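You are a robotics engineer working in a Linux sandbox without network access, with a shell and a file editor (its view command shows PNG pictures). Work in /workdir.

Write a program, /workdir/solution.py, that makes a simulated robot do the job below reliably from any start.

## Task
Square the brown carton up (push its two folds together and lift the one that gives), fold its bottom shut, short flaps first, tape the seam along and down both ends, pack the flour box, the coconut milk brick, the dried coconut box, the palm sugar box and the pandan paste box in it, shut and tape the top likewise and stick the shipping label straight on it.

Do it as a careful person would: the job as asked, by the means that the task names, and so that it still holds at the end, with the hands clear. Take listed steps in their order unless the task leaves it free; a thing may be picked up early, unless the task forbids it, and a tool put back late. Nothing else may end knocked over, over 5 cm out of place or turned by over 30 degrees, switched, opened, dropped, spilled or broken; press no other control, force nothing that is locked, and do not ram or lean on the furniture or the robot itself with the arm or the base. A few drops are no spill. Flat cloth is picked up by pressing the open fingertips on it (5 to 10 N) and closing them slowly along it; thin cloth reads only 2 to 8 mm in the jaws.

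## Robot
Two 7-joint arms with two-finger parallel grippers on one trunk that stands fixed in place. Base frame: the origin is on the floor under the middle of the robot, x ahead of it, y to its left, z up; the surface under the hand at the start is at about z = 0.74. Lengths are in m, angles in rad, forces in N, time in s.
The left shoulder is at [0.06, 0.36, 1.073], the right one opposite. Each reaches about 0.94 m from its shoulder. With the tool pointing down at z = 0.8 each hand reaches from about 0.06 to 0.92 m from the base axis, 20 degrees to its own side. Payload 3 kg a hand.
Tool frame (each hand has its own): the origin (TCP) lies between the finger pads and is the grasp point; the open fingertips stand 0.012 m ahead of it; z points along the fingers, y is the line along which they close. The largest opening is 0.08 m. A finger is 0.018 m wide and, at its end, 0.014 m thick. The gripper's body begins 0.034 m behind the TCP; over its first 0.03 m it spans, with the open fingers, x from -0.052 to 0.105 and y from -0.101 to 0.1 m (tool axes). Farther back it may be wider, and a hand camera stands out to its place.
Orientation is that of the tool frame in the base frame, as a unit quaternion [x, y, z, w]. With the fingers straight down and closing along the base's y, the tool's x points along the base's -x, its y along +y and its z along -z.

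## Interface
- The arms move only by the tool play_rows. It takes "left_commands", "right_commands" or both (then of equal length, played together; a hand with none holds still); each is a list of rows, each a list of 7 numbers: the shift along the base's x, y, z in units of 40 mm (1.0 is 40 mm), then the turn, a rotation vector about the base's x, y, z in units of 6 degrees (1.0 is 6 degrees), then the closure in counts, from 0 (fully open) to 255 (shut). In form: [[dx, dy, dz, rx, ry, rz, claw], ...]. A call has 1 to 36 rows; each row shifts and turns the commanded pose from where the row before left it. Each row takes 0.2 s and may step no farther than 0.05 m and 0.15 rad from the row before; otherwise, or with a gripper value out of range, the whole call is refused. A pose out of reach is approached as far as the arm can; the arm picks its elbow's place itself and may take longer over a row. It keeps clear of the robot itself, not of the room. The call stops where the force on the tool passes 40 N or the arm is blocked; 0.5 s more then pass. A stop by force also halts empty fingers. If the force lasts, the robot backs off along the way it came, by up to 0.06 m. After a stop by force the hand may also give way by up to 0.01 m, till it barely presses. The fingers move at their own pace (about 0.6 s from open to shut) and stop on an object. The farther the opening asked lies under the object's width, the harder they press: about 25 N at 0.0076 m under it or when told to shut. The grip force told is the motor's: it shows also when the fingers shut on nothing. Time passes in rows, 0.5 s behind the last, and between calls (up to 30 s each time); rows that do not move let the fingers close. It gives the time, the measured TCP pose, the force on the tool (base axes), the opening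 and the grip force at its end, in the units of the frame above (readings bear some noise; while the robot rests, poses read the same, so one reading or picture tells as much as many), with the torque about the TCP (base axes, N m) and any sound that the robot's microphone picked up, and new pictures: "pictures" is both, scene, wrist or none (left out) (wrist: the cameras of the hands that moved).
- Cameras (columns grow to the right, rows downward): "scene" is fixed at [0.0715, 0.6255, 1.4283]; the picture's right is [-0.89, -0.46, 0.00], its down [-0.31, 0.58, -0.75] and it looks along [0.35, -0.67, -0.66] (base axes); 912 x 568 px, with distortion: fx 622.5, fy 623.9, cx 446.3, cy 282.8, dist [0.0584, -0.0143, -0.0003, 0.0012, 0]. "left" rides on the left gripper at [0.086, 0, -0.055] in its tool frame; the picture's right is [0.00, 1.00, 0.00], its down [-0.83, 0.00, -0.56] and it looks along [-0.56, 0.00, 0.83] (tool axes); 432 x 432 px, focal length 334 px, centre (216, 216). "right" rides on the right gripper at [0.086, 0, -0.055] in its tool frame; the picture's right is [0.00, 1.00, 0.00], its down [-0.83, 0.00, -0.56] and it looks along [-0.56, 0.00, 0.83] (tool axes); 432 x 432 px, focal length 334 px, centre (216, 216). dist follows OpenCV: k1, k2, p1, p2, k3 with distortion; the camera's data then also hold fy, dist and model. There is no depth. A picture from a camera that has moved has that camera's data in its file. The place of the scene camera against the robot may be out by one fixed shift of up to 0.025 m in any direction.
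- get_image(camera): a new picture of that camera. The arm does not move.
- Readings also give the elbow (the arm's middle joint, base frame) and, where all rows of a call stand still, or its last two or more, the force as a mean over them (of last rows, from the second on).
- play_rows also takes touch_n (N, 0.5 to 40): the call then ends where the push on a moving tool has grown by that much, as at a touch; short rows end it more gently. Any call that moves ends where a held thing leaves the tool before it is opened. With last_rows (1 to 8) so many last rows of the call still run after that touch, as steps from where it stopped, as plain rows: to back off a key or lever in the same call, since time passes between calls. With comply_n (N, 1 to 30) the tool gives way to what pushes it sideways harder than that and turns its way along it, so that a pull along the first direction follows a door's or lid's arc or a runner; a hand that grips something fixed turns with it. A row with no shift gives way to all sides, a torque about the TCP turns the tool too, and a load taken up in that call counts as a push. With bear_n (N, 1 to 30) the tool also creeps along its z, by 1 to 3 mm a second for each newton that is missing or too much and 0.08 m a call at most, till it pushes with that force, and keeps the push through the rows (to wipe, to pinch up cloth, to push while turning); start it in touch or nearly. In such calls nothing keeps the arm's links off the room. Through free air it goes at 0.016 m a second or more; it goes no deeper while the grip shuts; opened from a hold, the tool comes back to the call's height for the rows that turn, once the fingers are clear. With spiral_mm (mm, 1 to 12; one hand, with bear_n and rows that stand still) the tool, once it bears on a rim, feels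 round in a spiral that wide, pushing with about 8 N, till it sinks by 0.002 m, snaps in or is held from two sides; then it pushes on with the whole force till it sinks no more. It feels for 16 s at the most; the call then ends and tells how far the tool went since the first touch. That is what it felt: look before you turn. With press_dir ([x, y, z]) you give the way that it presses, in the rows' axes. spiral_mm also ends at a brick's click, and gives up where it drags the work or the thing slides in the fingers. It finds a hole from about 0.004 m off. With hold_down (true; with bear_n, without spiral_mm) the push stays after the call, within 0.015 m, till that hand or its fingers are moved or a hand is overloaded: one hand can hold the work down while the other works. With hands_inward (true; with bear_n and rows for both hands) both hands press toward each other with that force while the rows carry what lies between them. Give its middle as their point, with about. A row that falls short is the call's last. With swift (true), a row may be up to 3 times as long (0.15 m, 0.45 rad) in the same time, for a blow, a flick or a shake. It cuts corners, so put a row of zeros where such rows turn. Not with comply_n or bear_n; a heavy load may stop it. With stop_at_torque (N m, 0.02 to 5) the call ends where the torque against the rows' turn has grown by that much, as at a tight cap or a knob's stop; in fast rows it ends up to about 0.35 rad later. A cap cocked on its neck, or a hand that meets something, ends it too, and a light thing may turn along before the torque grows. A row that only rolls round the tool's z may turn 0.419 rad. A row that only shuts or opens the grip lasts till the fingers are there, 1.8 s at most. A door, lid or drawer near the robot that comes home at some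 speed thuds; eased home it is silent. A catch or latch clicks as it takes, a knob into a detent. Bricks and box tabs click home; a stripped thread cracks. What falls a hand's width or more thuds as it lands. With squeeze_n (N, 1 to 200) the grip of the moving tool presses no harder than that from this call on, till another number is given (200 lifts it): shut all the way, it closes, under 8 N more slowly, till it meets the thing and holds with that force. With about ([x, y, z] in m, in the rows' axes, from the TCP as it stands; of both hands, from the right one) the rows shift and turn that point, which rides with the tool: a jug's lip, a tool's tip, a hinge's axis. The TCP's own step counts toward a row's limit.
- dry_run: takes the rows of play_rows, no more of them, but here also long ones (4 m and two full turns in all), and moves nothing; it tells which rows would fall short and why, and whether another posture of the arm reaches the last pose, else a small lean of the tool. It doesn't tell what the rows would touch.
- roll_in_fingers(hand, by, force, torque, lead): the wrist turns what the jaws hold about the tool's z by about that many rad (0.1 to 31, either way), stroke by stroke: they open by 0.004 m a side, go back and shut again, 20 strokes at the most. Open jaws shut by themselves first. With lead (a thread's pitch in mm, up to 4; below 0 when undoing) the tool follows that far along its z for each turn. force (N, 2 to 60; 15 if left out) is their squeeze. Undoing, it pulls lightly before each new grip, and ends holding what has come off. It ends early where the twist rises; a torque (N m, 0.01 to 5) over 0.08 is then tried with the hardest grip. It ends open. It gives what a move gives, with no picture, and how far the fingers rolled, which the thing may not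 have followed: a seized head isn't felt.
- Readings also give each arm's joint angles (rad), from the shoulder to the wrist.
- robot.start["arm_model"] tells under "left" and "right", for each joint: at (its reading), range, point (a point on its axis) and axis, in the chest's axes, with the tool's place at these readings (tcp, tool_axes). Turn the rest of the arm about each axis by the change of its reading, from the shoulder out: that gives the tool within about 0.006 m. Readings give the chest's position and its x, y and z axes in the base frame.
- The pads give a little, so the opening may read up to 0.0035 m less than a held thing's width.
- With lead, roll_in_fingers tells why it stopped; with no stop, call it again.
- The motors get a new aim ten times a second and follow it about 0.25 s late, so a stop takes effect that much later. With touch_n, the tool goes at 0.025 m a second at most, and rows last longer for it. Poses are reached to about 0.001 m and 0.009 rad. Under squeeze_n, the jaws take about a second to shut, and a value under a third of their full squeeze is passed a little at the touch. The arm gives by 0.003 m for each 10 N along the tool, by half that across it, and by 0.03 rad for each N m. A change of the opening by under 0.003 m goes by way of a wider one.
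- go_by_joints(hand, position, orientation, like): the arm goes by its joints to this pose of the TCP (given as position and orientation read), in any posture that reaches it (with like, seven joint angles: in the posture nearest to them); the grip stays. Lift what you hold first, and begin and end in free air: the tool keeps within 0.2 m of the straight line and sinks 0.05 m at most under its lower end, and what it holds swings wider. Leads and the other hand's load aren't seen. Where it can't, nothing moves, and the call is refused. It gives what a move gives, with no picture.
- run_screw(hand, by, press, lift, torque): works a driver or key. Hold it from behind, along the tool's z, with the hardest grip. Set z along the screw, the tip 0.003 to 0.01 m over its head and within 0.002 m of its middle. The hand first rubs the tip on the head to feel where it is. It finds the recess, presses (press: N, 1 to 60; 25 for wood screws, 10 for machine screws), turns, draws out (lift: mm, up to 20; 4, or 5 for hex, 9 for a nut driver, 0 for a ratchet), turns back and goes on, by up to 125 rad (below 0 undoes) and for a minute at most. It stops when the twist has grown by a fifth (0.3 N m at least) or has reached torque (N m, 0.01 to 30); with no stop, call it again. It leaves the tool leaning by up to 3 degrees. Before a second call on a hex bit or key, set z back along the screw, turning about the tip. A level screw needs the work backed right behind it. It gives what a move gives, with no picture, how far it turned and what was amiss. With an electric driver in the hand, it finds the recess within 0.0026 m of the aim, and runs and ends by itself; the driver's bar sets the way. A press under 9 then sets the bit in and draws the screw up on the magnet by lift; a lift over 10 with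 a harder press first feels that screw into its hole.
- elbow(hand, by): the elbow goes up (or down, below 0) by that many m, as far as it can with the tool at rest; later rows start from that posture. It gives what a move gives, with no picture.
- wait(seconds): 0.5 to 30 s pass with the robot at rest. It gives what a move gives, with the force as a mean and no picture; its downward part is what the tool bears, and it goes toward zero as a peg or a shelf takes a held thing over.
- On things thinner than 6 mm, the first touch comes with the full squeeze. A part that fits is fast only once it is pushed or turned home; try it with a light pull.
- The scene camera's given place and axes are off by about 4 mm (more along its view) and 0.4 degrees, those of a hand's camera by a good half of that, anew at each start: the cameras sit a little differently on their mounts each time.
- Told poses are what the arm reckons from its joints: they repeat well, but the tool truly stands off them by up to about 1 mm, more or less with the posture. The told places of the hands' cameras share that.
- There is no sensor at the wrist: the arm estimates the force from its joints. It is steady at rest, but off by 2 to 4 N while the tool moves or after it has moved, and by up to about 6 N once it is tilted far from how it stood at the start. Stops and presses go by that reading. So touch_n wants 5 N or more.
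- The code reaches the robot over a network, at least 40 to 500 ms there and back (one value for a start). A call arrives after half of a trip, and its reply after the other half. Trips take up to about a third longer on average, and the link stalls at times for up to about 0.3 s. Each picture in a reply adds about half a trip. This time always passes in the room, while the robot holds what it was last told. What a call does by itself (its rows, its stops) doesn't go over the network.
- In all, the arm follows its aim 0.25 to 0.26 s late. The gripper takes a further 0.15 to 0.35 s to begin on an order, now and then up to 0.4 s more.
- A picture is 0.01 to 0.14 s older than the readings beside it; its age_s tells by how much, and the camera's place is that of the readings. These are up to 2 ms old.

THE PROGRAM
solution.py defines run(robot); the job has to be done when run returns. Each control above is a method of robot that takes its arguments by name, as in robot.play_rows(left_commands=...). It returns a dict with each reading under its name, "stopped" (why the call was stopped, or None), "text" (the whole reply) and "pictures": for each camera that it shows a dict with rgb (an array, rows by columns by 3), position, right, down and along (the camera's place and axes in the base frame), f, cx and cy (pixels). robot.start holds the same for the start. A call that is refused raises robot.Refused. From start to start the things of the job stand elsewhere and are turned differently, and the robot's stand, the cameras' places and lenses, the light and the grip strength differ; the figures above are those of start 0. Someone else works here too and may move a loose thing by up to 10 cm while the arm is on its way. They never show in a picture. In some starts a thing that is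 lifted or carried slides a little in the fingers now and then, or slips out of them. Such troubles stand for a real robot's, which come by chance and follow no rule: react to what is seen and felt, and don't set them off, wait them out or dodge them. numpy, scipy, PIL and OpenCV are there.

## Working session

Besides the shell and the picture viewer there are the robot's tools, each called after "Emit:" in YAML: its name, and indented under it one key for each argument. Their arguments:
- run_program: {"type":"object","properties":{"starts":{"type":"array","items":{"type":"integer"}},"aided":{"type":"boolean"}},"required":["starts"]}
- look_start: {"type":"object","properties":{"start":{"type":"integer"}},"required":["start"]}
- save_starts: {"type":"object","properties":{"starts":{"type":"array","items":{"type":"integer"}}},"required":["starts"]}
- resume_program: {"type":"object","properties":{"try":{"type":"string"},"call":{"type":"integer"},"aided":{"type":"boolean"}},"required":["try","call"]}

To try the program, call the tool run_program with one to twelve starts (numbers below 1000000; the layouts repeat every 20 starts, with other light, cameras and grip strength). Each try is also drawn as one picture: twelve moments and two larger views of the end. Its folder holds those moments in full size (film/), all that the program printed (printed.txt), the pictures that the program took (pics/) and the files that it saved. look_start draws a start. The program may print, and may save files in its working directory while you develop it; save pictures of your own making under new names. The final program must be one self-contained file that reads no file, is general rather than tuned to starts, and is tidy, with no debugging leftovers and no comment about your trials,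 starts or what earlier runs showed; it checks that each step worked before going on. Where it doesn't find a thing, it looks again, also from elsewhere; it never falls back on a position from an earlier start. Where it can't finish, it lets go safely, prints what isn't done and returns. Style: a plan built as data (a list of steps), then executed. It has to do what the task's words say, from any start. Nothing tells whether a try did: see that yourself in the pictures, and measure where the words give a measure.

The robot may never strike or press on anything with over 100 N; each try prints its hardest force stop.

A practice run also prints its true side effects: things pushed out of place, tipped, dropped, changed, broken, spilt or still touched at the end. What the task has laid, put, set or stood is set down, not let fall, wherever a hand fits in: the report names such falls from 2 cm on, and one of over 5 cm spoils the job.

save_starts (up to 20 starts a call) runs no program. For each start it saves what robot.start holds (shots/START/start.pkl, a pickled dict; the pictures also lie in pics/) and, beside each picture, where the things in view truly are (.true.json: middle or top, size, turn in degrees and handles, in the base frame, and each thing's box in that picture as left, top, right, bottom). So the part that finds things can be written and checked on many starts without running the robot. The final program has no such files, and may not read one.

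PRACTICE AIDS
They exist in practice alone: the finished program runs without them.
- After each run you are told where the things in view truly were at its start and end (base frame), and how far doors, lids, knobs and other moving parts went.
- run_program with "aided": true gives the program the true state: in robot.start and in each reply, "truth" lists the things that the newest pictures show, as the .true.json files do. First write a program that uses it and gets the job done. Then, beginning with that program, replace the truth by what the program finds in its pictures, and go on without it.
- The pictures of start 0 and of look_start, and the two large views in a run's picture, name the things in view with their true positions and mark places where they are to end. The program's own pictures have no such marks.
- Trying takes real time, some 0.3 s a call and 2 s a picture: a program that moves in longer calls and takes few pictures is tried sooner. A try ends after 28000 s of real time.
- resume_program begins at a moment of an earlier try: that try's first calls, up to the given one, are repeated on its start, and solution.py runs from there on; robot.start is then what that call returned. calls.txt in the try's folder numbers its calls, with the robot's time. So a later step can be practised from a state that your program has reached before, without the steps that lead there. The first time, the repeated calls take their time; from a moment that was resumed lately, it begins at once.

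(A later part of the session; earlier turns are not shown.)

```bash
cd /workdir && cat src/bench.py
```

```text
SIDES = (('left', -1), ('right', 1))
PARKED = {'left': A([0.40, 0.33, 1.08]), 'right': A([0.42, -0.42, 1.08])}
SHOULDER = {'left': A([0.06, 0.36, 1.073]), 'right': A([0.06, -0.36, 1.073])}
WRIST = 0.207                                 # the wrist behind the TCP
TIGHTEST, WIDEST = 0.31, 0.76                 # how near to its shoulder and how far from it a wrist gets with ease
EASY_POSTURE = (0, -0.4, 0, 2.5, 0, 1.0, 0)
HANDY = A([0.48, -0.10])                      # where both arms work on the carton with most ease
LEAST_SCORE = {'carton': 0.15, 'gun': 0.9, 'label': 0.8, 'pusher': 0.55, 'roller': 0.35, **dict.fromkeys(BOXES, 0.62)}
LEAFLET_SLOPE = 63


def hand_hull(pose, opening):
    """Points on the outside of a hand at this pose."""
    points = [(x, y * (opening / 2 + out), z) for x in (-0.009, 0.009) for y in (-1, 1) for out, z in ((0, TIP), (0.014, TIP), (0.026, -0.025))]
    points += [(x * (0.032 if abs(y) < 0.06 else 0.02), y, z) for x in (-1, 1) for y in np.linspace(-0.102, 0.102, 9) for z in (-0.037, -0.11)]
    points += [(-0.052, y, z) for y in (-0.018, 0.018) for z in (-0.05, -0.088)]
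    points += [(x, y, z) for x in (0.08, 0.11) for y in (-0.013, 0.013) for z in (-0.055, -0.085)]
    points += [(x, y, -0.155) for x in (-0.028, 0.028) for y in (0.075, 0.105)]
    points += ring((0, 0, -0.15), 0.05, 8) + ring((0, 0, -0.21), 0.06, 8)
    return pose[0] + A(points) @ pose[1].T


def wrist_hull(h, pose):
    """Points on the underside of the wrist's housing, which lies toward the shoulder and stands out toward the other arm."""
    p, z, points = pose[0], pose[1][:, 2], []
    for swivel in (-20, 0, 20):
        inward = turn(z, swivel) @ tool(z, SHOULDER[h] - p)[:, 0]
        across = np.cross(inward, z) * np.sign(SHOULDER[h][1])
        points += [p - z * WRIST + inward * 0.088 + across * aside + (z * cd(a) + inward * sd(a)) * 0.06
                   for aside in (-0.05, 0, 0.045, 0.09, 0.13) for a in (-45, 0, 30, 60, 90)]
    return A(points)


def unfolded(h, p, R):
    """The pose, moved outward where the arm cannot fold as tightly as it would take."""
    wrist = p - R[:, 2] * WRIST - SHOULDER[h]
    needed = math.sqrt(max(TIGHTEST ** 2 - wrist[2] ** 2, 0))
    return p + A([*wrist[:2], 0]) * max(0, needed / np.linalg.norm(wrist[:2]) - 1), R


def distance(points, place, middle, length, width, height):
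    """How far each set of points keeps from a block that stands at place; below zero inside it."""
    beyond = np.abs((points - place[:3]) @ turn(UP, place[3]) - [*middle, 0]) - [length / 2, width / 2, height]
    return (np.linalg.norm(np.maximum(beyond, 0), axis=-1) + np.minimum(beyond.max(-1), 0)).min(-1)


def wrist_yaw(R):
    """How far a hand is turned about the vertical, counted through the middle of the wrist's range."""
    x, y, z, w = Rot.from_matrix(R @ DOWN.T).as_quat()
    return wrap(2 * math.degrees(math.atan2(z, w)) - 35) + 35


class Bench(Arms):
    """What is known of the things on the table, how to look at them and how to get about between them."""

    def __init__(self, robot):
        super().__init__(robot)
        self.offsets = {h: [] for h in HANDS}
        self.places, self.sizes = {}, dict(BOXES)     # a place is (x, y, z, yaw)
        self.front, self.back = 0.25, 0.67            # the table's edge and the leaflet's foot, until they are seen
        self.roll, self.rolled_from, self.shear, self.flaps = 0, 0, 2, [[0, 0], [0, 0]]
        self.held, self.holder, self.troubled = None, None, False
        self.let_go_at = None                         # where the hand was when a box last left it
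        self.packed = {}                              # for each box in the carton: from and to along its length, and the height of its top
        self.latest = None, None                      # when the carton was last measured, and the views of it

    def carton(self):
        """Its middle, the direction along it to the right and the direction across it, away from the robot."""
        x, y, _, yaw = self.places['carton']
        return A([x, y, TABLE + STAND[self.roll]]), heading(yaw), heading(yaw + 90)

    def carton_top(self):
        if self.roll == 0:
            return TABLE + 2 * BOARD + WIDTH * sd(self.shear)
        return TABLE + STAND[self.roll] + RIM + BOARD + FLAP * cd(self.flaps[self.roll > 0][1])

    def blocks(self, without=()):
        """The things in the way as (place, middle, length, width, height)."""
        parts = {'label': [((FEEDER_BEHIND, 0), *FEEDER), ((0, 0), *LABEL, FEEDER[2])],
                 'gun': [((0, 0), 0.13, 0.024, 0.042), (ROLL[:2], 0.105, 0.105, 0.058), ((0.21, -0.005), 0.08, 0.085, 0.058)],
                 'pusher': [((0, 0), 0.068, 0.058, 0.047), ((0, 0), 0.028, 0.028, 0.082)],
                 'carton': [((0, 0), LENGTH + 2 * BOARD, WIDTH + 2 * BOARD, self.carton_top() - TABLE)],
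                 **{name: [((0, 0), *size)] for name, size in self.sizes.items() if name not in self.packed}}
        return [(self.places[name], *part) for name in parts if name in self.places and name not in without for part in parts[name]]

    def room(self, points, blocks):
        """The least distance of each set of points from the blocks and the leaflet."""
        room = ((self.back - points[..., 0]) * sd(LEAFLET_SLOPE) + (points[..., 2] - TABLE) * cd(LEAFLET_SLOPE)).min(-1)
        for block in blocks:
            room = np.minimum(room, distance(points, *block))
        return room

    def room_by_carton(self, points, spots, yaw):
        """The same for the carton alone, as it would stand at each of these spots."""
        size = LENGTH + 2 * BOARD, WIDTH + 2 * BOARD, self.carton_top() - TABLE
        return A([distance(points, A([*spot[:2], TABLE, yaw]), (0, 0), *size) for spot in spots])

    def route(self, h, p, R, closure=None):
        """Waypoints to a pose through the free air over the carton and short of the shelf."""
        height = self.carton_top() + (0.08 if self.held else 0.055)

        def climb(q, R):
            x = min(q[0], self.back - 0.07 + min(-0.05, 0.25 * R[0, 2]))
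            steps = (q[0], q[1], max(q[2], 0.91)), (x, q[1], max(q[2], 0.98)), (x, q[1], max(q[2], height, 0.98))
            return [unfolded(h, A(step), R)[0] for step in steps]

        closure = self.c[h] if closure is None else closure
        if np.linalg.norm(p - self.p[h]) < 0.06 and angle_between(R, self.R[h]) < 45:
            return [(p, R, closure)] * 4
        up, down = climb(self.p[h], self.R[h]), climb(p, R)[::-1]
        midway = turn(UP, (wrist_yaw(self.R[h]) + wrist_yaw(R)) / 2) @ DOWN
        return [*((q, None) for q in up), ((up[-1] + down[0]) / 2, midway, closure), *((q, R) for q in down), (p, R)]

    def travel(self, closure=None, roughly=False, **poses):
        step, spin = (0.03, 0.1) if self.held else (0.048, 0.145)
        self.path(**{h: self.route(h, *pose, closure) for h, pose in poses.items()}, step=step, spin=spin, hold=1, roughly=roughly)

    def untwist(self, h):
        self.travel(None if self.held else 0, True, **{h: (PARKED[h], DOWN)})
        self.jump(h, PARKED[h], DOWN, EASY_POSTURE)

    def ease(self):
        """Untwists an arm whose joints have wandered toward their ends."""
        for h in HANDS:
            if not self.held and (np.abs(self.joints(h)[[0, 2, 4]]) > [1.7, 1.3, 1.6]).any():
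                self.untwist(h)
                note('   eased', h)  #dev

    def view(self, h):
        view = View(self.picture(h), self.offsets[h], self.width(h) > 0.079)
        snap(self, h, view)  #dev
        return view

    def look(self, **poses):
        self.travel(0, True, **poses)
        return [self.view(h) for h in poses]

    def shape(self, name):
        if name in BOXES:
            return box_shape(name, self.sizes[name])
        return carton_shape(self.roll, self.shear, self.flaps) if name == 'carton' else gun_shape() if name == 'gun' else label_shape()

    def overview(self, left, right):
        """Both cameras over the table, each given as (eye, x of the spot that it looks at)."""
        return self.look(**{h: view_pose(eye, [x, eye[1], TABLE]) for h, (eye, x) in (('left', left), ('right', right))})

    def search(self, names, aside=0., views=()):
        """Looks over the whole table for these things; aside moves the viewpoints."""
        x = self.front + 0.16
        views = [*views, *self.overview(([x + 0.02, 0.12 + aside, 1.15], x + 0.2), ([x - 0.02, -0.45 + aside, 1.18], x + 0.1))]
        if len(views) < 4:
            views += self.overview(([x - 0.1, 0.22 + aside, 1.22], x + 0.06), ([x - 0.08, -0.16 + aside, 1.25], x + 0.1))
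        for name in names:
            swing = 90 if name in BOXES else 70
            found = [fit([view], self.shape(name), [x + 0.07, view.eye[1], TABLE, 0], 0.26, swing, 0.009) for view in views]
            self.places[name], score = max(found, key=lambda f: f[1])
            self.places[name] = vouch(self, name, self.places[name], score, 0.02)  #dev

    def survey(self):
        """Finds the table's edge, the flat carton and everything that is needed."""
        for aside in (0, 0.06, -0.06):
            poses = {'left': view_pose([0.33, 0.20 + aside, 1.22], [0.52, 0.18 + aside, TABLE]),
                     'right': view_pose([0.33, -0.14 + aside, 1.25], [0.50, -0.12 + aside, TABLE])}
            self.path(**{h: [(*pose, 0)] for h, pose in poses.items()}, hold=2, roughly=True)
            views = [self.view(h) for h in HANDS]
            self.places['carton'], score = fit(views, self.shape('carton'), [0.48, -0.03, TABLE, -90], 0.17, 30, 0.008)
            self.places['carton'] = vouch(self, 'carton', self.places['carton'], score, 0.02)  #dev
            if score > LEAST_SCORE['carton']:
                break
        require(score > LEAST_SCORE['carton'], 'the carton is not to be seen')
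        x, y = self.places['carton'][:2]
        self.front = table_edge(views[:1], (x - 0.26, x - 0.08), (y + 0.16, 0.45), -1)
        self.back = table_edge(views[1:], (self.front + 0.39, self.front + 0.47), (-0.22, -0.02), 1)
        note('front', round(self.front, 3), 'back', round(self.back, 3))  #dev
        place, score = fit(views[:1], pusher_shape(), [x, y + 0.4, TABLE, -90], 0.2, 20, 0.007)
        vouch(self, 'wooden pusher', place, score, 0.01)  #dev
        if score > LEAST_SCORE['pusher']:
            self.places['pusher'] = place
        self.search([*BOXES, 'gun', 'label'], views=views)

    def find(self, name, close_view):
        """Looks at a thing from close by, following it until it is where the last look had it."""
        for attempt in range(6):
            expected = self.places[name]
            h, pose = close_view(expected)
            views = self.look(**{h: pose})
            place, score = fit(views, self.shape(name), expected, 0.12, 90 if name in BOXES else 45, 0.006)
            if name in BOXES and score < 0.9:
                place, score = self.match_tipped(name, views, place, score)
            place = vouch(self, name, place, score, 0.005)  #dev
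            if score < LEAST_SCORE[name]:
                self.search([name], (0, 0.07, -0.07)[attempt % 3])
                continue
            self.places[name] = place
            if np.linalg.norm(place[:2] - expected[:2]) < 0.025 and abs(wrap(place[3] - expected[3], 180)) < 25:
                return place
        raise Trouble(f'the {name} is not to be seen')

    def match_tipped(self, name, views, place, score):
        """The best match of a box that may have come to lie on another face."""
        length, width, height = BOXES[name]
        best = score + 0.1
        for size in {(length, width, height), (length, height, width), (width, height, length)} - {self.sizes[name]}:
            other, other_score = fit(views, box_shape(name, size), self.places[name], 0.12, 90, 0.006)
            note('      tipped?', size, round(other_score, 2))  #dev
            if other_score > best:
                place, score, best, self.sizes[name] = other, other_score, other_score, size
        return place, score

    def match_carton(self, views):
        shape, expected = self.shape('carton'), self.places['carton']
        place, score = max(fit(views, shape, expected, 0.02, 6, 0.004), fit(views, shape, expected, 0.11, 25, 0.008), key=lambda f: f[1])
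        place = vouch(self, 'carton', place, score, 0.003)  #dev
        require(score > LEAST_SCORE['carton'], 'the carton is not to be seen')
        self.places['carton'] = place
        return np.linalg.norm(place[:2] - expected[:2])

    def measure_carton(self, rolls=()):
        """Both hands look at the carton from over its ends; rolls: the faces that it may stand on, where that is in doubt."""
        if self.latest[0] == self.last['clock']:
            return self.latest[1]
        for _ in range(3):
            c, u, _ = self.carton()
            over = A([*c[:2], min(self.carton_top() + 0.245, 1.14)])
            views = self.look(**{h: (over + s * u * 0.135, tool(-UP, s * u)) for h, s in SIDES})
            if rolls:
                self.roll = max(rolls, key=lambda roll: fit(views, carton_shape(roll, 90, self.flaps), self.places['carton'], 0.11, 25, 0.008)[1])
            if self.match_carton(views) < 0.04:
                break
        self.latest = self.last['clock'], views
        return views
```

```bash
cd /workdir && cat src/tape.py src/label.py
```

```text
TAIL = 0.057                                  # how far the roller runs down each end
RIPS = {'first end': 3, 'seam': 9, 'last end': 3}     # how often the tape is heard, at least, when it sticks
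TAPING_YAW, TAPING_Y = -49, -0.12             # any farther left, the right wrist would meet the left shoulder
EMPTY_DRIFT = -0.004                          # the empty carton swings this far aside as the roller presses on its last end
GUN_GRIP = A([0.031, 0, 0.002])
TAKING_PITCH, CARRYING_PITCH = 20, 45         # the gun tips in the fingers until its handle rests against the hand
GUN_WAY = A([0.58, -0.5, 1.2]), tool(heading(17) - UP, [0, -1, 0])


def gun_axes(tilt, travel):
    """The gun with its head down, leading the handle by tilt degrees."""
    x, y = travel * sd(tilt) - UP * cd(tilt), -travel * cd(tilt) - UP * sd(tilt)
    return np.column_stack([x, y, np.cross(x, y)])


def gun_grasp(pitch):
    return tool([sd(pitch), 0, -cd(pitch)], [-1, 0, 0])


def on_handle(place, pitch, up=0.):
    G = turn(UP, place[3])
    pose = A([*place[:2], TABLE + GUN_LEVEL + up]) + G @ GUN_GRIP, G @ gun_grasp(pitch)
    return unfolded('right', *pose) if up else pose


def over_handle(place):
    """High over the handle, but no nearer to the shoulder than the arm can fold."""
    p, R = on_handle(place, 30, 0.28)
    return A([max(p[0], 0.53), min(p[1], -0.47), p[2]]), R


class Taper(Folder):
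    """Works the tape gun with the right hand."""

    gun_home = None                           # where the gun belongs while it is out

    def swing_for_gun(self, hold, nearest):
        """Sets the carton at the slant at which the right arm reaches both ends with the gun."""
        hand = np.vstack([hand_hull(on_handle(self.places['gun'], pitch), 0.06) for pitch in (0, TAKING_PITCH)])

        def merit(spots):
            return np.minimum(self.room_by_carton(hand, spots, TAPING_YAW), 0.012) - 0.2 * np.maximum(0, spots[:, 1] - TAPING_Y)

        self.move_carton(TAPING_YAW, self.roll, hold, hold, nearest, merit)

    def take_gun(self):
        def close_view(place):
            p, R = on_handle(place, 0, 0.15)
            return 'right', (p + heading(place[3]) * 0.015, R)

        place = self.find('gun', close_view)
        self.path(right=[(*on_handle(place, TAKING_PITCH, 0.09), claw(0.055)), on_handle(place, TAKING_PITCH, 0.03)])
        require(not self.go('right', *on_handle(place, TAKING_PITCH), step=0.005, touch_n=15), 'something is in the way of the handle')
        self.grip('right', 255, squeeze_n=14)
        show(self, 'gun gripped')  #dev
        require(0.016 < self.width('right') < 0.027, 'the fingers have missed the handle')
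        self.held, self.holder = 'gun', 'right'
        if self.gun_home is None:
            self.gun_home = place
        self.go('right', *on_handle(place + [*heading(place[3]) * 0.01, 0], TAKING_PITCH, 0.095), step=0.008, hold=2, roughly=True)
        self.grip('right', 255, squeeze_n=200)
        self.path(right=[on_handle(place, TAKING_PITCH, 0.15), over_handle(place), GUN_WAY], step=0.03)
        require(0.016 < self.width('right') < 0.027, 'the gun is not in the fingers')

    def put_gun_back(self):
        if self.held != 'gun':
            self.take_gun()
        home = self.gun_home
        self.path(right=[over_handle(home), on_handle(home, TAKING_PITCH, 0.15), on_handle(home, TAKING_PITCH, 0.1)], step=0.03, roughly=True)
        self.go('right', *on_handle(home, TAKING_PITCH, 0.075), step=0.008, roughly=True)
        self.go('right', *on_handle(home, TAKING_PITCH, 0.001), step=0.005, squeeze_n=14, touch_n=15)
        show(self, 'gun down')  #dev
        self.held, self.gun_home, self.places['gun'] = None, None, home
        self.grip('right', claw(0.05))
        self.path(right=[unfolded('right', self.p['right'] + UP * 0.06, self.R['right']), on_handle(home, 0, 0.15)], step=0.02, squeeze_n=200, roughly=True)

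    def press_down(self, p, R, least, most):
        """The left hand presses the carton down, its fingertips as near to p as a force between these two brings them."""
        p, free = p - R[:, 2] * TIP, self.force('left')[2]
        self.go('left', p + UP * 0.002, R, step=0.008, hold=2)
        for _ in range(5):
            force = self.force('left')[2] - free
            deeper = np.clip(self.pos('left')[2] - p[2] + 0.0008, (least - force) * 0.0004, (most - force) * 0.0004)
            if deeper < 0.0008:
                break
            self.by('left', -UP * min(deeper, 0.005), step=0.002, hold=2)
        show(self, f'held {force:.0f}', ['left'])  #dev
        require(force > least / 2, 'the carton is not under the left hand')

    def roller_offset(self, w):
        """How far along w the left camera sees the roller from where it would be if the gun lay as usual in the fingers."""
        roller = self.pos('right') + self.rot('right') @ gun_grasp(CARRYING_PITCH).T @ (ROLLER - GUN_GRIP)
        offsets = np.arange(-0.04, 0.04, 0.001)
        scores = likeness([self.view('left')], roller_shape(), A([*roller, bearing(w) - 90]), np.outer(offsets, w), [0], 1)[0]
        vouch_gun(self, GUN_GRIP, gun_grasp(45)); note('   roller', round(offsets[scores.argmax()] * 1000), round(scores.max(), 2))  #dev
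        require(scores.max() > LEAST_SCORE['roller'], 'the roller is not to be seen')
        return offsets[scores.argmax()]

    def run_tape(self):
        """Runs the tape up one end, along the seam and down the other end, and cuts it."""
        c, u, w = self.carton()
        top, t = c + UP * (RIM + BOARD), -u
        end, ride, lift = LENGTH / 2 + BOARD + ROLLER_RADIUS, ROLLER_RADIUS - 0.002, [0.]
        rips, pitch = dict.fromkeys(RIPS, 0), CARRYING_PITCH

        def pose(along, up, tilt, aside=0.):
            G = gun_axes(tilt, t)
            return top + t * along + UP * up + w * aside + G @ (GUN_GRIP - ROLLER), G @ gun_grasp(pitch)

        def roll(*spots, stretch=None, step=0.005):
            """Moves the roller through these spots; the sound of the tape tells how much of a stretch has stuck."""
            self.sounds = ''
            self.path(right=[pose(*spot) for spot in spots], step=step, spin=0.05, hold=3)
            if stretch:
                rips[stretch] += self.sounds.count('rip')
            _heard[0] = ''; show(self, spots[-1]); note('         ', f3([(self.force('right') - free) @ v for v in (t, w, UP)], 1), 'shift', f3([0, lift[0] * 1000], 1), f"w{self.width('right')*1000:.1f}"); fl(self)  #dev

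        def bear(along, tilt, newtons, tries=1):
            """Rolls on along the seam and corrects the height by the force."""
            for _ in range(tries):
                roll((along, ride + lift[0], tilt), stretch='seam')
                missing = newtons - self.force('right')[2] + free[2]
                if abs(missing) < 1.5:
                    return
                lift[0] -= np.clip(missing * 0.0004, -0.003, 0.003)
                require(lift[0] > -0.016, 'the roller does not meet the carton')

        def wall(side, tilt, heights, stretch, aside=0.):
            """Rolls over an end wall, and over it again, harder and then to either side, where the tape has not stuck."""
            for squeeze, shift in ((0.011, 0), (0.014, 0), (0.014, -0.009), (0.015, 0.009)):
                afresh = [(side * end, heights[-1], tilt, aside), (side * end, heights[0], tilt, aside + shift)] if shift else []
                roll(*afresh, *((side * (end - squeeze), up, tilt, aside + shift) for up in heights), stretch=stretch, step=0.004)
                if rips[stretch] >= RIPS[stretch]:
                    break
            return squeeze, aside + shift

        straddling, steadying = tool(-UP, t), tool(-heading(80) * sd(35) - UP * cd(35), heading(80))
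        away = A([c[0] + 0.05, c[1] + 0.42, 1.08]), steadying, 255
        self.path(right=[pose(-end - 0.03, 0.03, 45)], left=[(top + t * 0.08 + UP * 0.2, straddling, 0)], hold=2)
        pitch += math.degrees(self.roller_offset(w) / (ROLLER - GUN_GRIP)[0])
        self.go('left', top + t * 0.08 + UP * 0.1, squeeze_n=200, hold=2)
        self.press_down(top + t * 0.08, straddling, 18, 28)
        for steep in (53, 49, 45):
            if self.reaches(right=[pose(-end - 0.015, 0, steep), pose(-end - 0.01, -TAIL, steep), pose(-end + 0.014, -0.007, steep)]):
                break
        self.path(right=[pose(-end - 0.015, 0, steep), pose(-end - 0.01, -TAIL, steep)], step=0.02, hold=3)
        free = self.force('right')
        wall(-1, steep, (-TAIL, -0.007, -TAIL, -0.012), 'first end')
        require(rips['first end'] > 0, 'the tape does not catch')
        roll((-end - 0.002, -0.004, steep), (-end - 0.002, 0.012, 30), (-end + 0.008, 0.018, 18), (-0.112, 0.018, 10), step=0.004)
        bear(-0.11, 10, 9, 4)
        bear(-0.05, 10, 9)
        self.flaps[self.roll > 0] = [90, 90]
        self.path(left=[(self.p['left'] + UP * 0.1, None), away], step=0.03)
        course = [(-0.11, 10), (-0.05, 10), (0, -5), (0.06, -15), (0.09, -20), (0.113, -25)]
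        for along, tilt in course[2:]:
            bear(along, tilt, 9)
        if rips['seam'] < RIPS['seam']:
            for along, tilt in course[::-1] + course:
                bear(along, tilt, 11)
        for steep in (-73, -69, -65, -61):
            corner = (0.117, 0.018, -28), (end, 0.016, -50), (end + 0.008, 0.006, steep)
            if self.reaches(right=[pose(*spot) for spot in (*corner, (end + 0.008, -0.014, steep), (end - 0.012, -TAIL, steep))]):
                break
        roll(*corner)
        spot = top + w * 0.045 - t * 0.055
        self.go('left', spot + UP * 0.05 + w * 0.02, hold=2)
        self.press_down(spot, steadying, 17, 22)
        drift = 0 if self.packed else EMPTY_DRIFT
        roll((end + 0.008, -0.014, steep, drift))
        squeeze, drift = wall(1, steep, (-0.014, -TAIL), 'last end', drift)
        for tilt in (-54, -47, -41, -36, -31):
            roll((end - squeeze + 0.005, -TAIL, tilt, drift))
            if 'snap' in self.sounds:
                break
        self.path(right=[pose(end + 0.04, -TAIL, tilt), pose(end + 0.03, 0.04, tilt)], step=0.015, roughly=True)
        note('   unrolled', rips); show(self, 'off')  #dev
        self.path(left=[(spot + UP * 0.06 + w * 0.02, None), away], step=0.03)
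        self.path(right=[pose(0, 0.05, 0), GUN_WAY])
        show(self, 'way')  #dev

    def taped(self):
        """Looks whether tape lies along the seam and down both ends: it is warmer in colour than the card, or it shines."""
        views = self.measure_carton()
        c, u, w = self.carton()
        top = c + UP * (RIM + BOARD)

        def contrast(view, colour, points):
            on, beside = (view.read(view.colours[colour], np.outer(aside, w), A(points)) for aside in ((-0.008, 0, 0.008), (-0.05, -0.04, 0.04, 0.05)))
            return on.mean(0) - np.median(beside, axis=0)

        ends = [contrast(view, 'warmth', [top + s * u * (LENGTH / 2 + BOARD) - UP * down for down in (0.012, 0.03, 0.046)])
                for view, (_, s) in zip(views, SIDES)]
        seam = np.max([contrast(view, colour, [top + u * along for along in np.linspace(-0.105, 0.105, 11)])
                       for view in views for colour in ('warmth', 'light')], axis=0)
        note('   taped', f3(ends[0] * 100), '|', f3(seam * 100), '|', f3(ends[1] * 100))  #dev
        return np.min(ends) > 0.1 and np.sum(seam < 0.15) < 2

    def tape(self):
        if self.held:
            self.put_gun_back()
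        self.untwist('right')
        if not (self.troubled and self.flaps[self.roll > 0][1] == 90 and self.taped()):
            self.measure_carton()
            self.take_gun()
            self.run_tape()
        if self.gun_home is not None:
            self.put_gun_back()
        require(self.taped(), 'the tape has not stuck all along')


STRIP = LABEL[0] / 3                          # the label bends about a line this far from each end
LABEL_ASIDE = 0.044                           # its middle from the seam


def label_pinch(bend, d, pitch, side):
    """The left hand with the label's free end between its fingertips; d runs from that end along the label."""
    z = d * cd(pitch) - UP * sd(pitch)
    return bend - z * (0.02 + TIP), tool(z, np.cross(UP, d) * side)


class Labeller(Packer):
    """Takes the label from its feeder and sticks it on."""

    def take_label(self):
        def close_view(place):
            R = turn(UP, place[3]) @ DOWN
            return 'left', (A([*place[:2], 0.93]) + R[:, 0] * 0.04, R)

        place = self.find('label', close_view)
        d = heading(place[3])
        bend = A([*place[:2], TABLE + FEEDER[2] + 0.0015]) - d * STRIP / 2
        side = 1 if place[3] > -8 else -1             # the camera's side that spares the wrist
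        before = -d * 0.016 - UP * 0.004

        def room(pitch):
            hull = hand_hull(label_pinch(bend, d, pitch, side), 0.05)
            return min(self.room(np.vstack([hull, hull + before]), self.blocks(['label'])), 0.012)

        pitch = max((40, 45, 50), key=room)
        note('   pitch', pitch, round(room(pitch) * 1000))  #dev
        at, R = label_pinch(bend, d, pitch, side)
        self.path(left=[(at - d * 0.1 + UP * 0.13, None), (at - d * 0.05 + UP * 0.1, R, claw(0.01 + pitch / 1000)), (at + before + UP * 0.04, R)], step=0.03)
        self.path(left=[(at + before, R), (at - UP * 0.004, R), (at, R)], step=0.006, hold=1)
        show(self, 'at label')  #dev
        self.grip('left', 255, squeeze_n=200)
        show(self, 'pinched')  #dev
        self.held, self.holder, self.camera_side = 'label', 'left', side
        self.by('left', (UP - d) * 0.1, step=0.004, hold=1)
        show(self, 'pulled')  #dev
        score = fit([self.view('left')], self.shape('label'), place, 0.01, 5, starts=1)[1]
        note('   left in feeder', round(score, 2))  #dev
        if score > LEAST_SCORE['label'] + 0.2:
            raise Slipped('the label has stayed in its feeder')

    def label_on_carton(self):
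        """Where the label lies on the carton; None if it is not there."""
        views = self.measure_carton()
        c, u, _ = self.carton()
        place, score = fit(views, stuck_label_shape(), [*c[:2], c[2] + RIM + BOARD, bearing(u)], 0.08, 45)
        note('   label on', round(score, 2), f3((place[:3] - c) @ turn(UP, bearing(u)) * 1000), round(place[3] - bearing(u), 1), T(self, 'shipping label'))  #dev
        return place if score > LEAST_SCORE['label'] else None

    def stick_label(self):
        """Lays the label down from its far end, beside the seam, and presses it on with the right hand."""
        lying = self.label_on_carton() if self.troubled and not self.held else None
        if not self.held:
            self.measure_carton()
        c, u, far = self.carton()
        middle = c + UP * (RIM + BOARD) + far * LABEL_ASIDE if lying is None else lying[:3]

        def laying(angle, extra=0.):
            bend = middle + u * LABEL[0] / 2 + (UP * sd(angle) - u * cd(angle)) * (2 * STRIP - 0.002) + UP * extra
            return label_pinch(bend, u, 60, self.camera_side)

        def pressing(along, lean, up):
            R = tool(-u * sd(lean) - UP * cd(lean), u)
            return middle + u * along + UP * up - R @ A([0.009, 0, TIP]), R, 255

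        def press(along, lean):
            self.path(right=[pressing(along, lean, 0.03), pressing(along, lean, 0.008)], step=0.02)
            require(self.by('right', -UP * 0.016, step=0.002, touch_n=7), 'the carton is not under the right hand')
            show(self, 'pressed')  #dev

        self.travel(right=(c + u * 0.2 - far * 0.05 + UP * 0.24, tool(-UP, u)))
        if lying is None:
            if not self.held:
                self.take_label()
            self.travel(left=laying(80, 0.05))
            self.view('right')  #dev
            self.held = None
            self.path(left=[laying(80, 0.01), *(laying(a) for a in (80, 70, 60, 50, 40, 30, 20, 10, 3))], step=0.005, hold=1)
            show(self, 'laid')  #dev
        self.go('right', *pressing(STRIP + 0.06, 45, 0.06))
        press(STRIP + 0.005, 45)
        self.grip('left', claw(0.02))
        self.by('left', -u * 0.05 + UP * 0.003, step=0.005)
        self.by('left', -u * 0.08 + UP * 0.12 * (lying is None))
        for along in (0, -STRIP, -STRIP - 0.012):
            self.by('right', UP * 0.03, step=0.015)
            press(along, 20)
        self.by('right', UP * 0.05, step=0.015)
        lying = self.label_on_carton()
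        require(lying is not None, 'the label is not on the carton')
        if abs(lying[3] - self.places['carton'][3]) > 5:
            print('The label has stuck askew.')

    def park(self):
        self.travel(0, True, **{h: (PARKED[h], DOWN) for h in HANDS})

    def recover(self, slipped):
        """After trouble: lets go of what has slipped, draws the hands up and brings the arms into an easy posture."""
        for h in HANDS:
            self.sync(h)
        if self.held and (slipped or self.held != 'label' and self.width(self.holder) < 0.012):
            self.held, self.let_go_at = None, self.pos(self.holder) if self.held in BOXES else None
        holder = self.holder if self.held else None
        for h in HANDS:
            with contextlib.suppress(Trouble, self.robot.Refused):
                if h != holder:
                    self.grip(h, claw(min(0.08, self.width(h) + 0.008)))
            with contextlib.suppress(Trouble, self.robot.Refused):
                height = self.p[h][2] + 0.08 if self.held == 'gun' else max(self.p[h][2], 0.91)
                self.go(h, A([*self.p[h][:2], min(height, 1.15)]), step=0.015, roughly=True)
        waiting = list(HANDS)
        for h in HANDS * 2:
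            with contextlib.suppress(Trouble, self.robot.Refused):
                if h in waiting and h == holder and self.held == 'gun':
                    self.go(h, *GUN_WAY)
                    waiting.remove(h)
                elif h in waiting:
                    self.untwist(h)
                    waiting.remove(h)
```

```bash
cd /workdir && grep -h -i "taped\|SHORT \|eased" runs/077_start*/log.txt | cut -c1-150 | sort | uniq -c | sort -rn | head -50; ls runs/077_start43 | head -20
```

```text
     35    eased left
     20    eased right
      2 SHORT 3 ['right hand out of reach, approached as far as the arm can: row 1 (row 1: the arm would meet the other arm; short by 0.014 m and 0.0 rad)']
      1 SHORT 3 ['right hand out of reach, approached as far as the arm can: row 8 (row 8: the arm would meet the other arm; short by 0.014 m and 0.0 rad)']
      1 SHORT 11 ['left hand out of reach, approached as far as the arm can: row 10 (row 10: the arm would meet the other arm; short by 0.004 m and 0.07 rad)'
      1 SHORT 10 ['left hand out of reach, approached as far as the arm can: row 11 (row 11: the arm would meet the other arm; short by 0.007 m and 0.122 rad)
      1 SHORT 10 ['left hand out of reach, approached as far as the arm can: row 11 (row 11: the arm would meet the other arm; short by 0.005 m and 0.087 rad)
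      1 SHORT 0 ['right hand out of reach, approached as far as the arm can: row 11 (row 11: the arm would meet the other arm; short by 0.011 m and 0.0 rad)']
      1 SHORT 0 ['right hand out of reach, approached as far as the arm can: row 11 (row 11: the arm would meet the other arm; short by 0.003 m and 0.0 rad)']
      1 4 fold the short bottom flaps #48 t=161 real=153
      1 4 fold the short bottom flaps #47 t=168 real=137
      1 4 fold the short bottom flaps #47 t=164 real=139
      1 4 fold the short bottom flaps #47 t=163 real=142
      1 4 fold the short bottom flaps #47 t=159 real=137
      1 4 fold the short bottom flaps #47 t=158 real=146
      1 4 fold the short bottom flaps #46 t=154 real=147
      1 4 fold the short bottom flaps #45 t=167 real=142
      1 4 fold the short bottom flaps #45 t=162 real=134
      1 4 fold the short bottom flaps #45 t=158 real=147
      1 4 fold the short bottom flaps #45 t=155 real=133
      1 4 fold the short bottom flaps #44 t=150 real=131
      1 18 fold the short top flaps #392 t=1021 real=1112
      1 18 fold the short top flaps #383 t=994 real=1025
      1 18 fold the short top flaps #377 t=1068 real=1159
      1 18 fold the short top flaps #355 t=930 real=964
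      1 18 fold the short top flaps #353 t=904 real=911
      1 18 fold the short top flaps #351 t=945 real=996
      1 18 fold the short top flaps #350 t=916 real=956
      1 18 fold the short top flaps #340 t=1036 real=1094
      1 18 fold the short top flaps #339 t=945 real=988
      1 18 fold the short top flaps #335 t=950 real=995
      1 18 fold the short top flaps #318 t=903 real=959
      1 18 fold the short top flaps #313 t=859 real=910
      1    taped 82 84 83 | 45 42 50 52 52 53 52 53 63 76 84 | 64 69 67
      1    taped 77 81 81 | 67 64 58 56 58 64 69 74 81 83 88 | 75 70 69
      1    taped 75 86 82 | 55 51 49 49 52 63 72 71 78 82 85 | 37 65 62
      1    taped 73 87 85 | 65 65 65 64 66 69 71 76 82 87 89 | 64 64 62
      1    taped 73 81 79 | 47 43 46 51 53 56 60 61 71 78 83 | 69 67 66
      1    taped 72 78 78 | 69 72 74 71 64 64 65 70 76 82 89 | 70 68 67
      1    taped 72 77 74 | 74 74 73 71 70 69 71 76 79 83 84 | 71 68 66
      1    taped 71 92 91 | 59 58 56 56 59 63 69 76 83 86 90 | 64 64 62
      1    taped 71 73 69 | 64 70 68 60 59 59 61 69 76 80 85 | 54 51 50
      1    taped 67 76 75 | 68 71 71 58 57 60 64 68 77 81 85 | 70 66 63
      1    taped 67 66 62 | 46 49 49 47 45 45 53 60 68 78 85 | 73 69 68
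      1    taped 66 88 85 | 66 65 67 68 70 70 66 73 79 84 86 | 69 71 68
      1    taped 66 76 75 | 71 72 75 73 70 69 71 74 78 82 86 | 61 57 56
      1    taped 65 68 65 | 68 68 67 68 65 66 68 74 77 79 80 | 60 67 64
      1    taped 63 73 65 | 67 70 72 67 70 69 70 73 80 84 87 | 75 74 72
      1    taped 62 85 83 | 69 66 64 63 64 65 69 74 81 85 88 | 72 68 66
      1    taped 62 69 66 | 70 69 71 68 66 67 72 73 76 77 80 | 1 58 65
calls.txt
film
film.png
log.txt
pics
printed.txt
s001_00l.pkl
s002_00r.pkl
s003_00l.pkl
s004_00r.pkl
s005_01l.pkl
s006_01r.pkl
s007_01r.pkl
s008_02r.pkl
s009_03l.pkl
s010_03r.pkl
s011_04l.pkl
s012_04r.pkl
s013_04l.pkl
s014_04r.pkl
```

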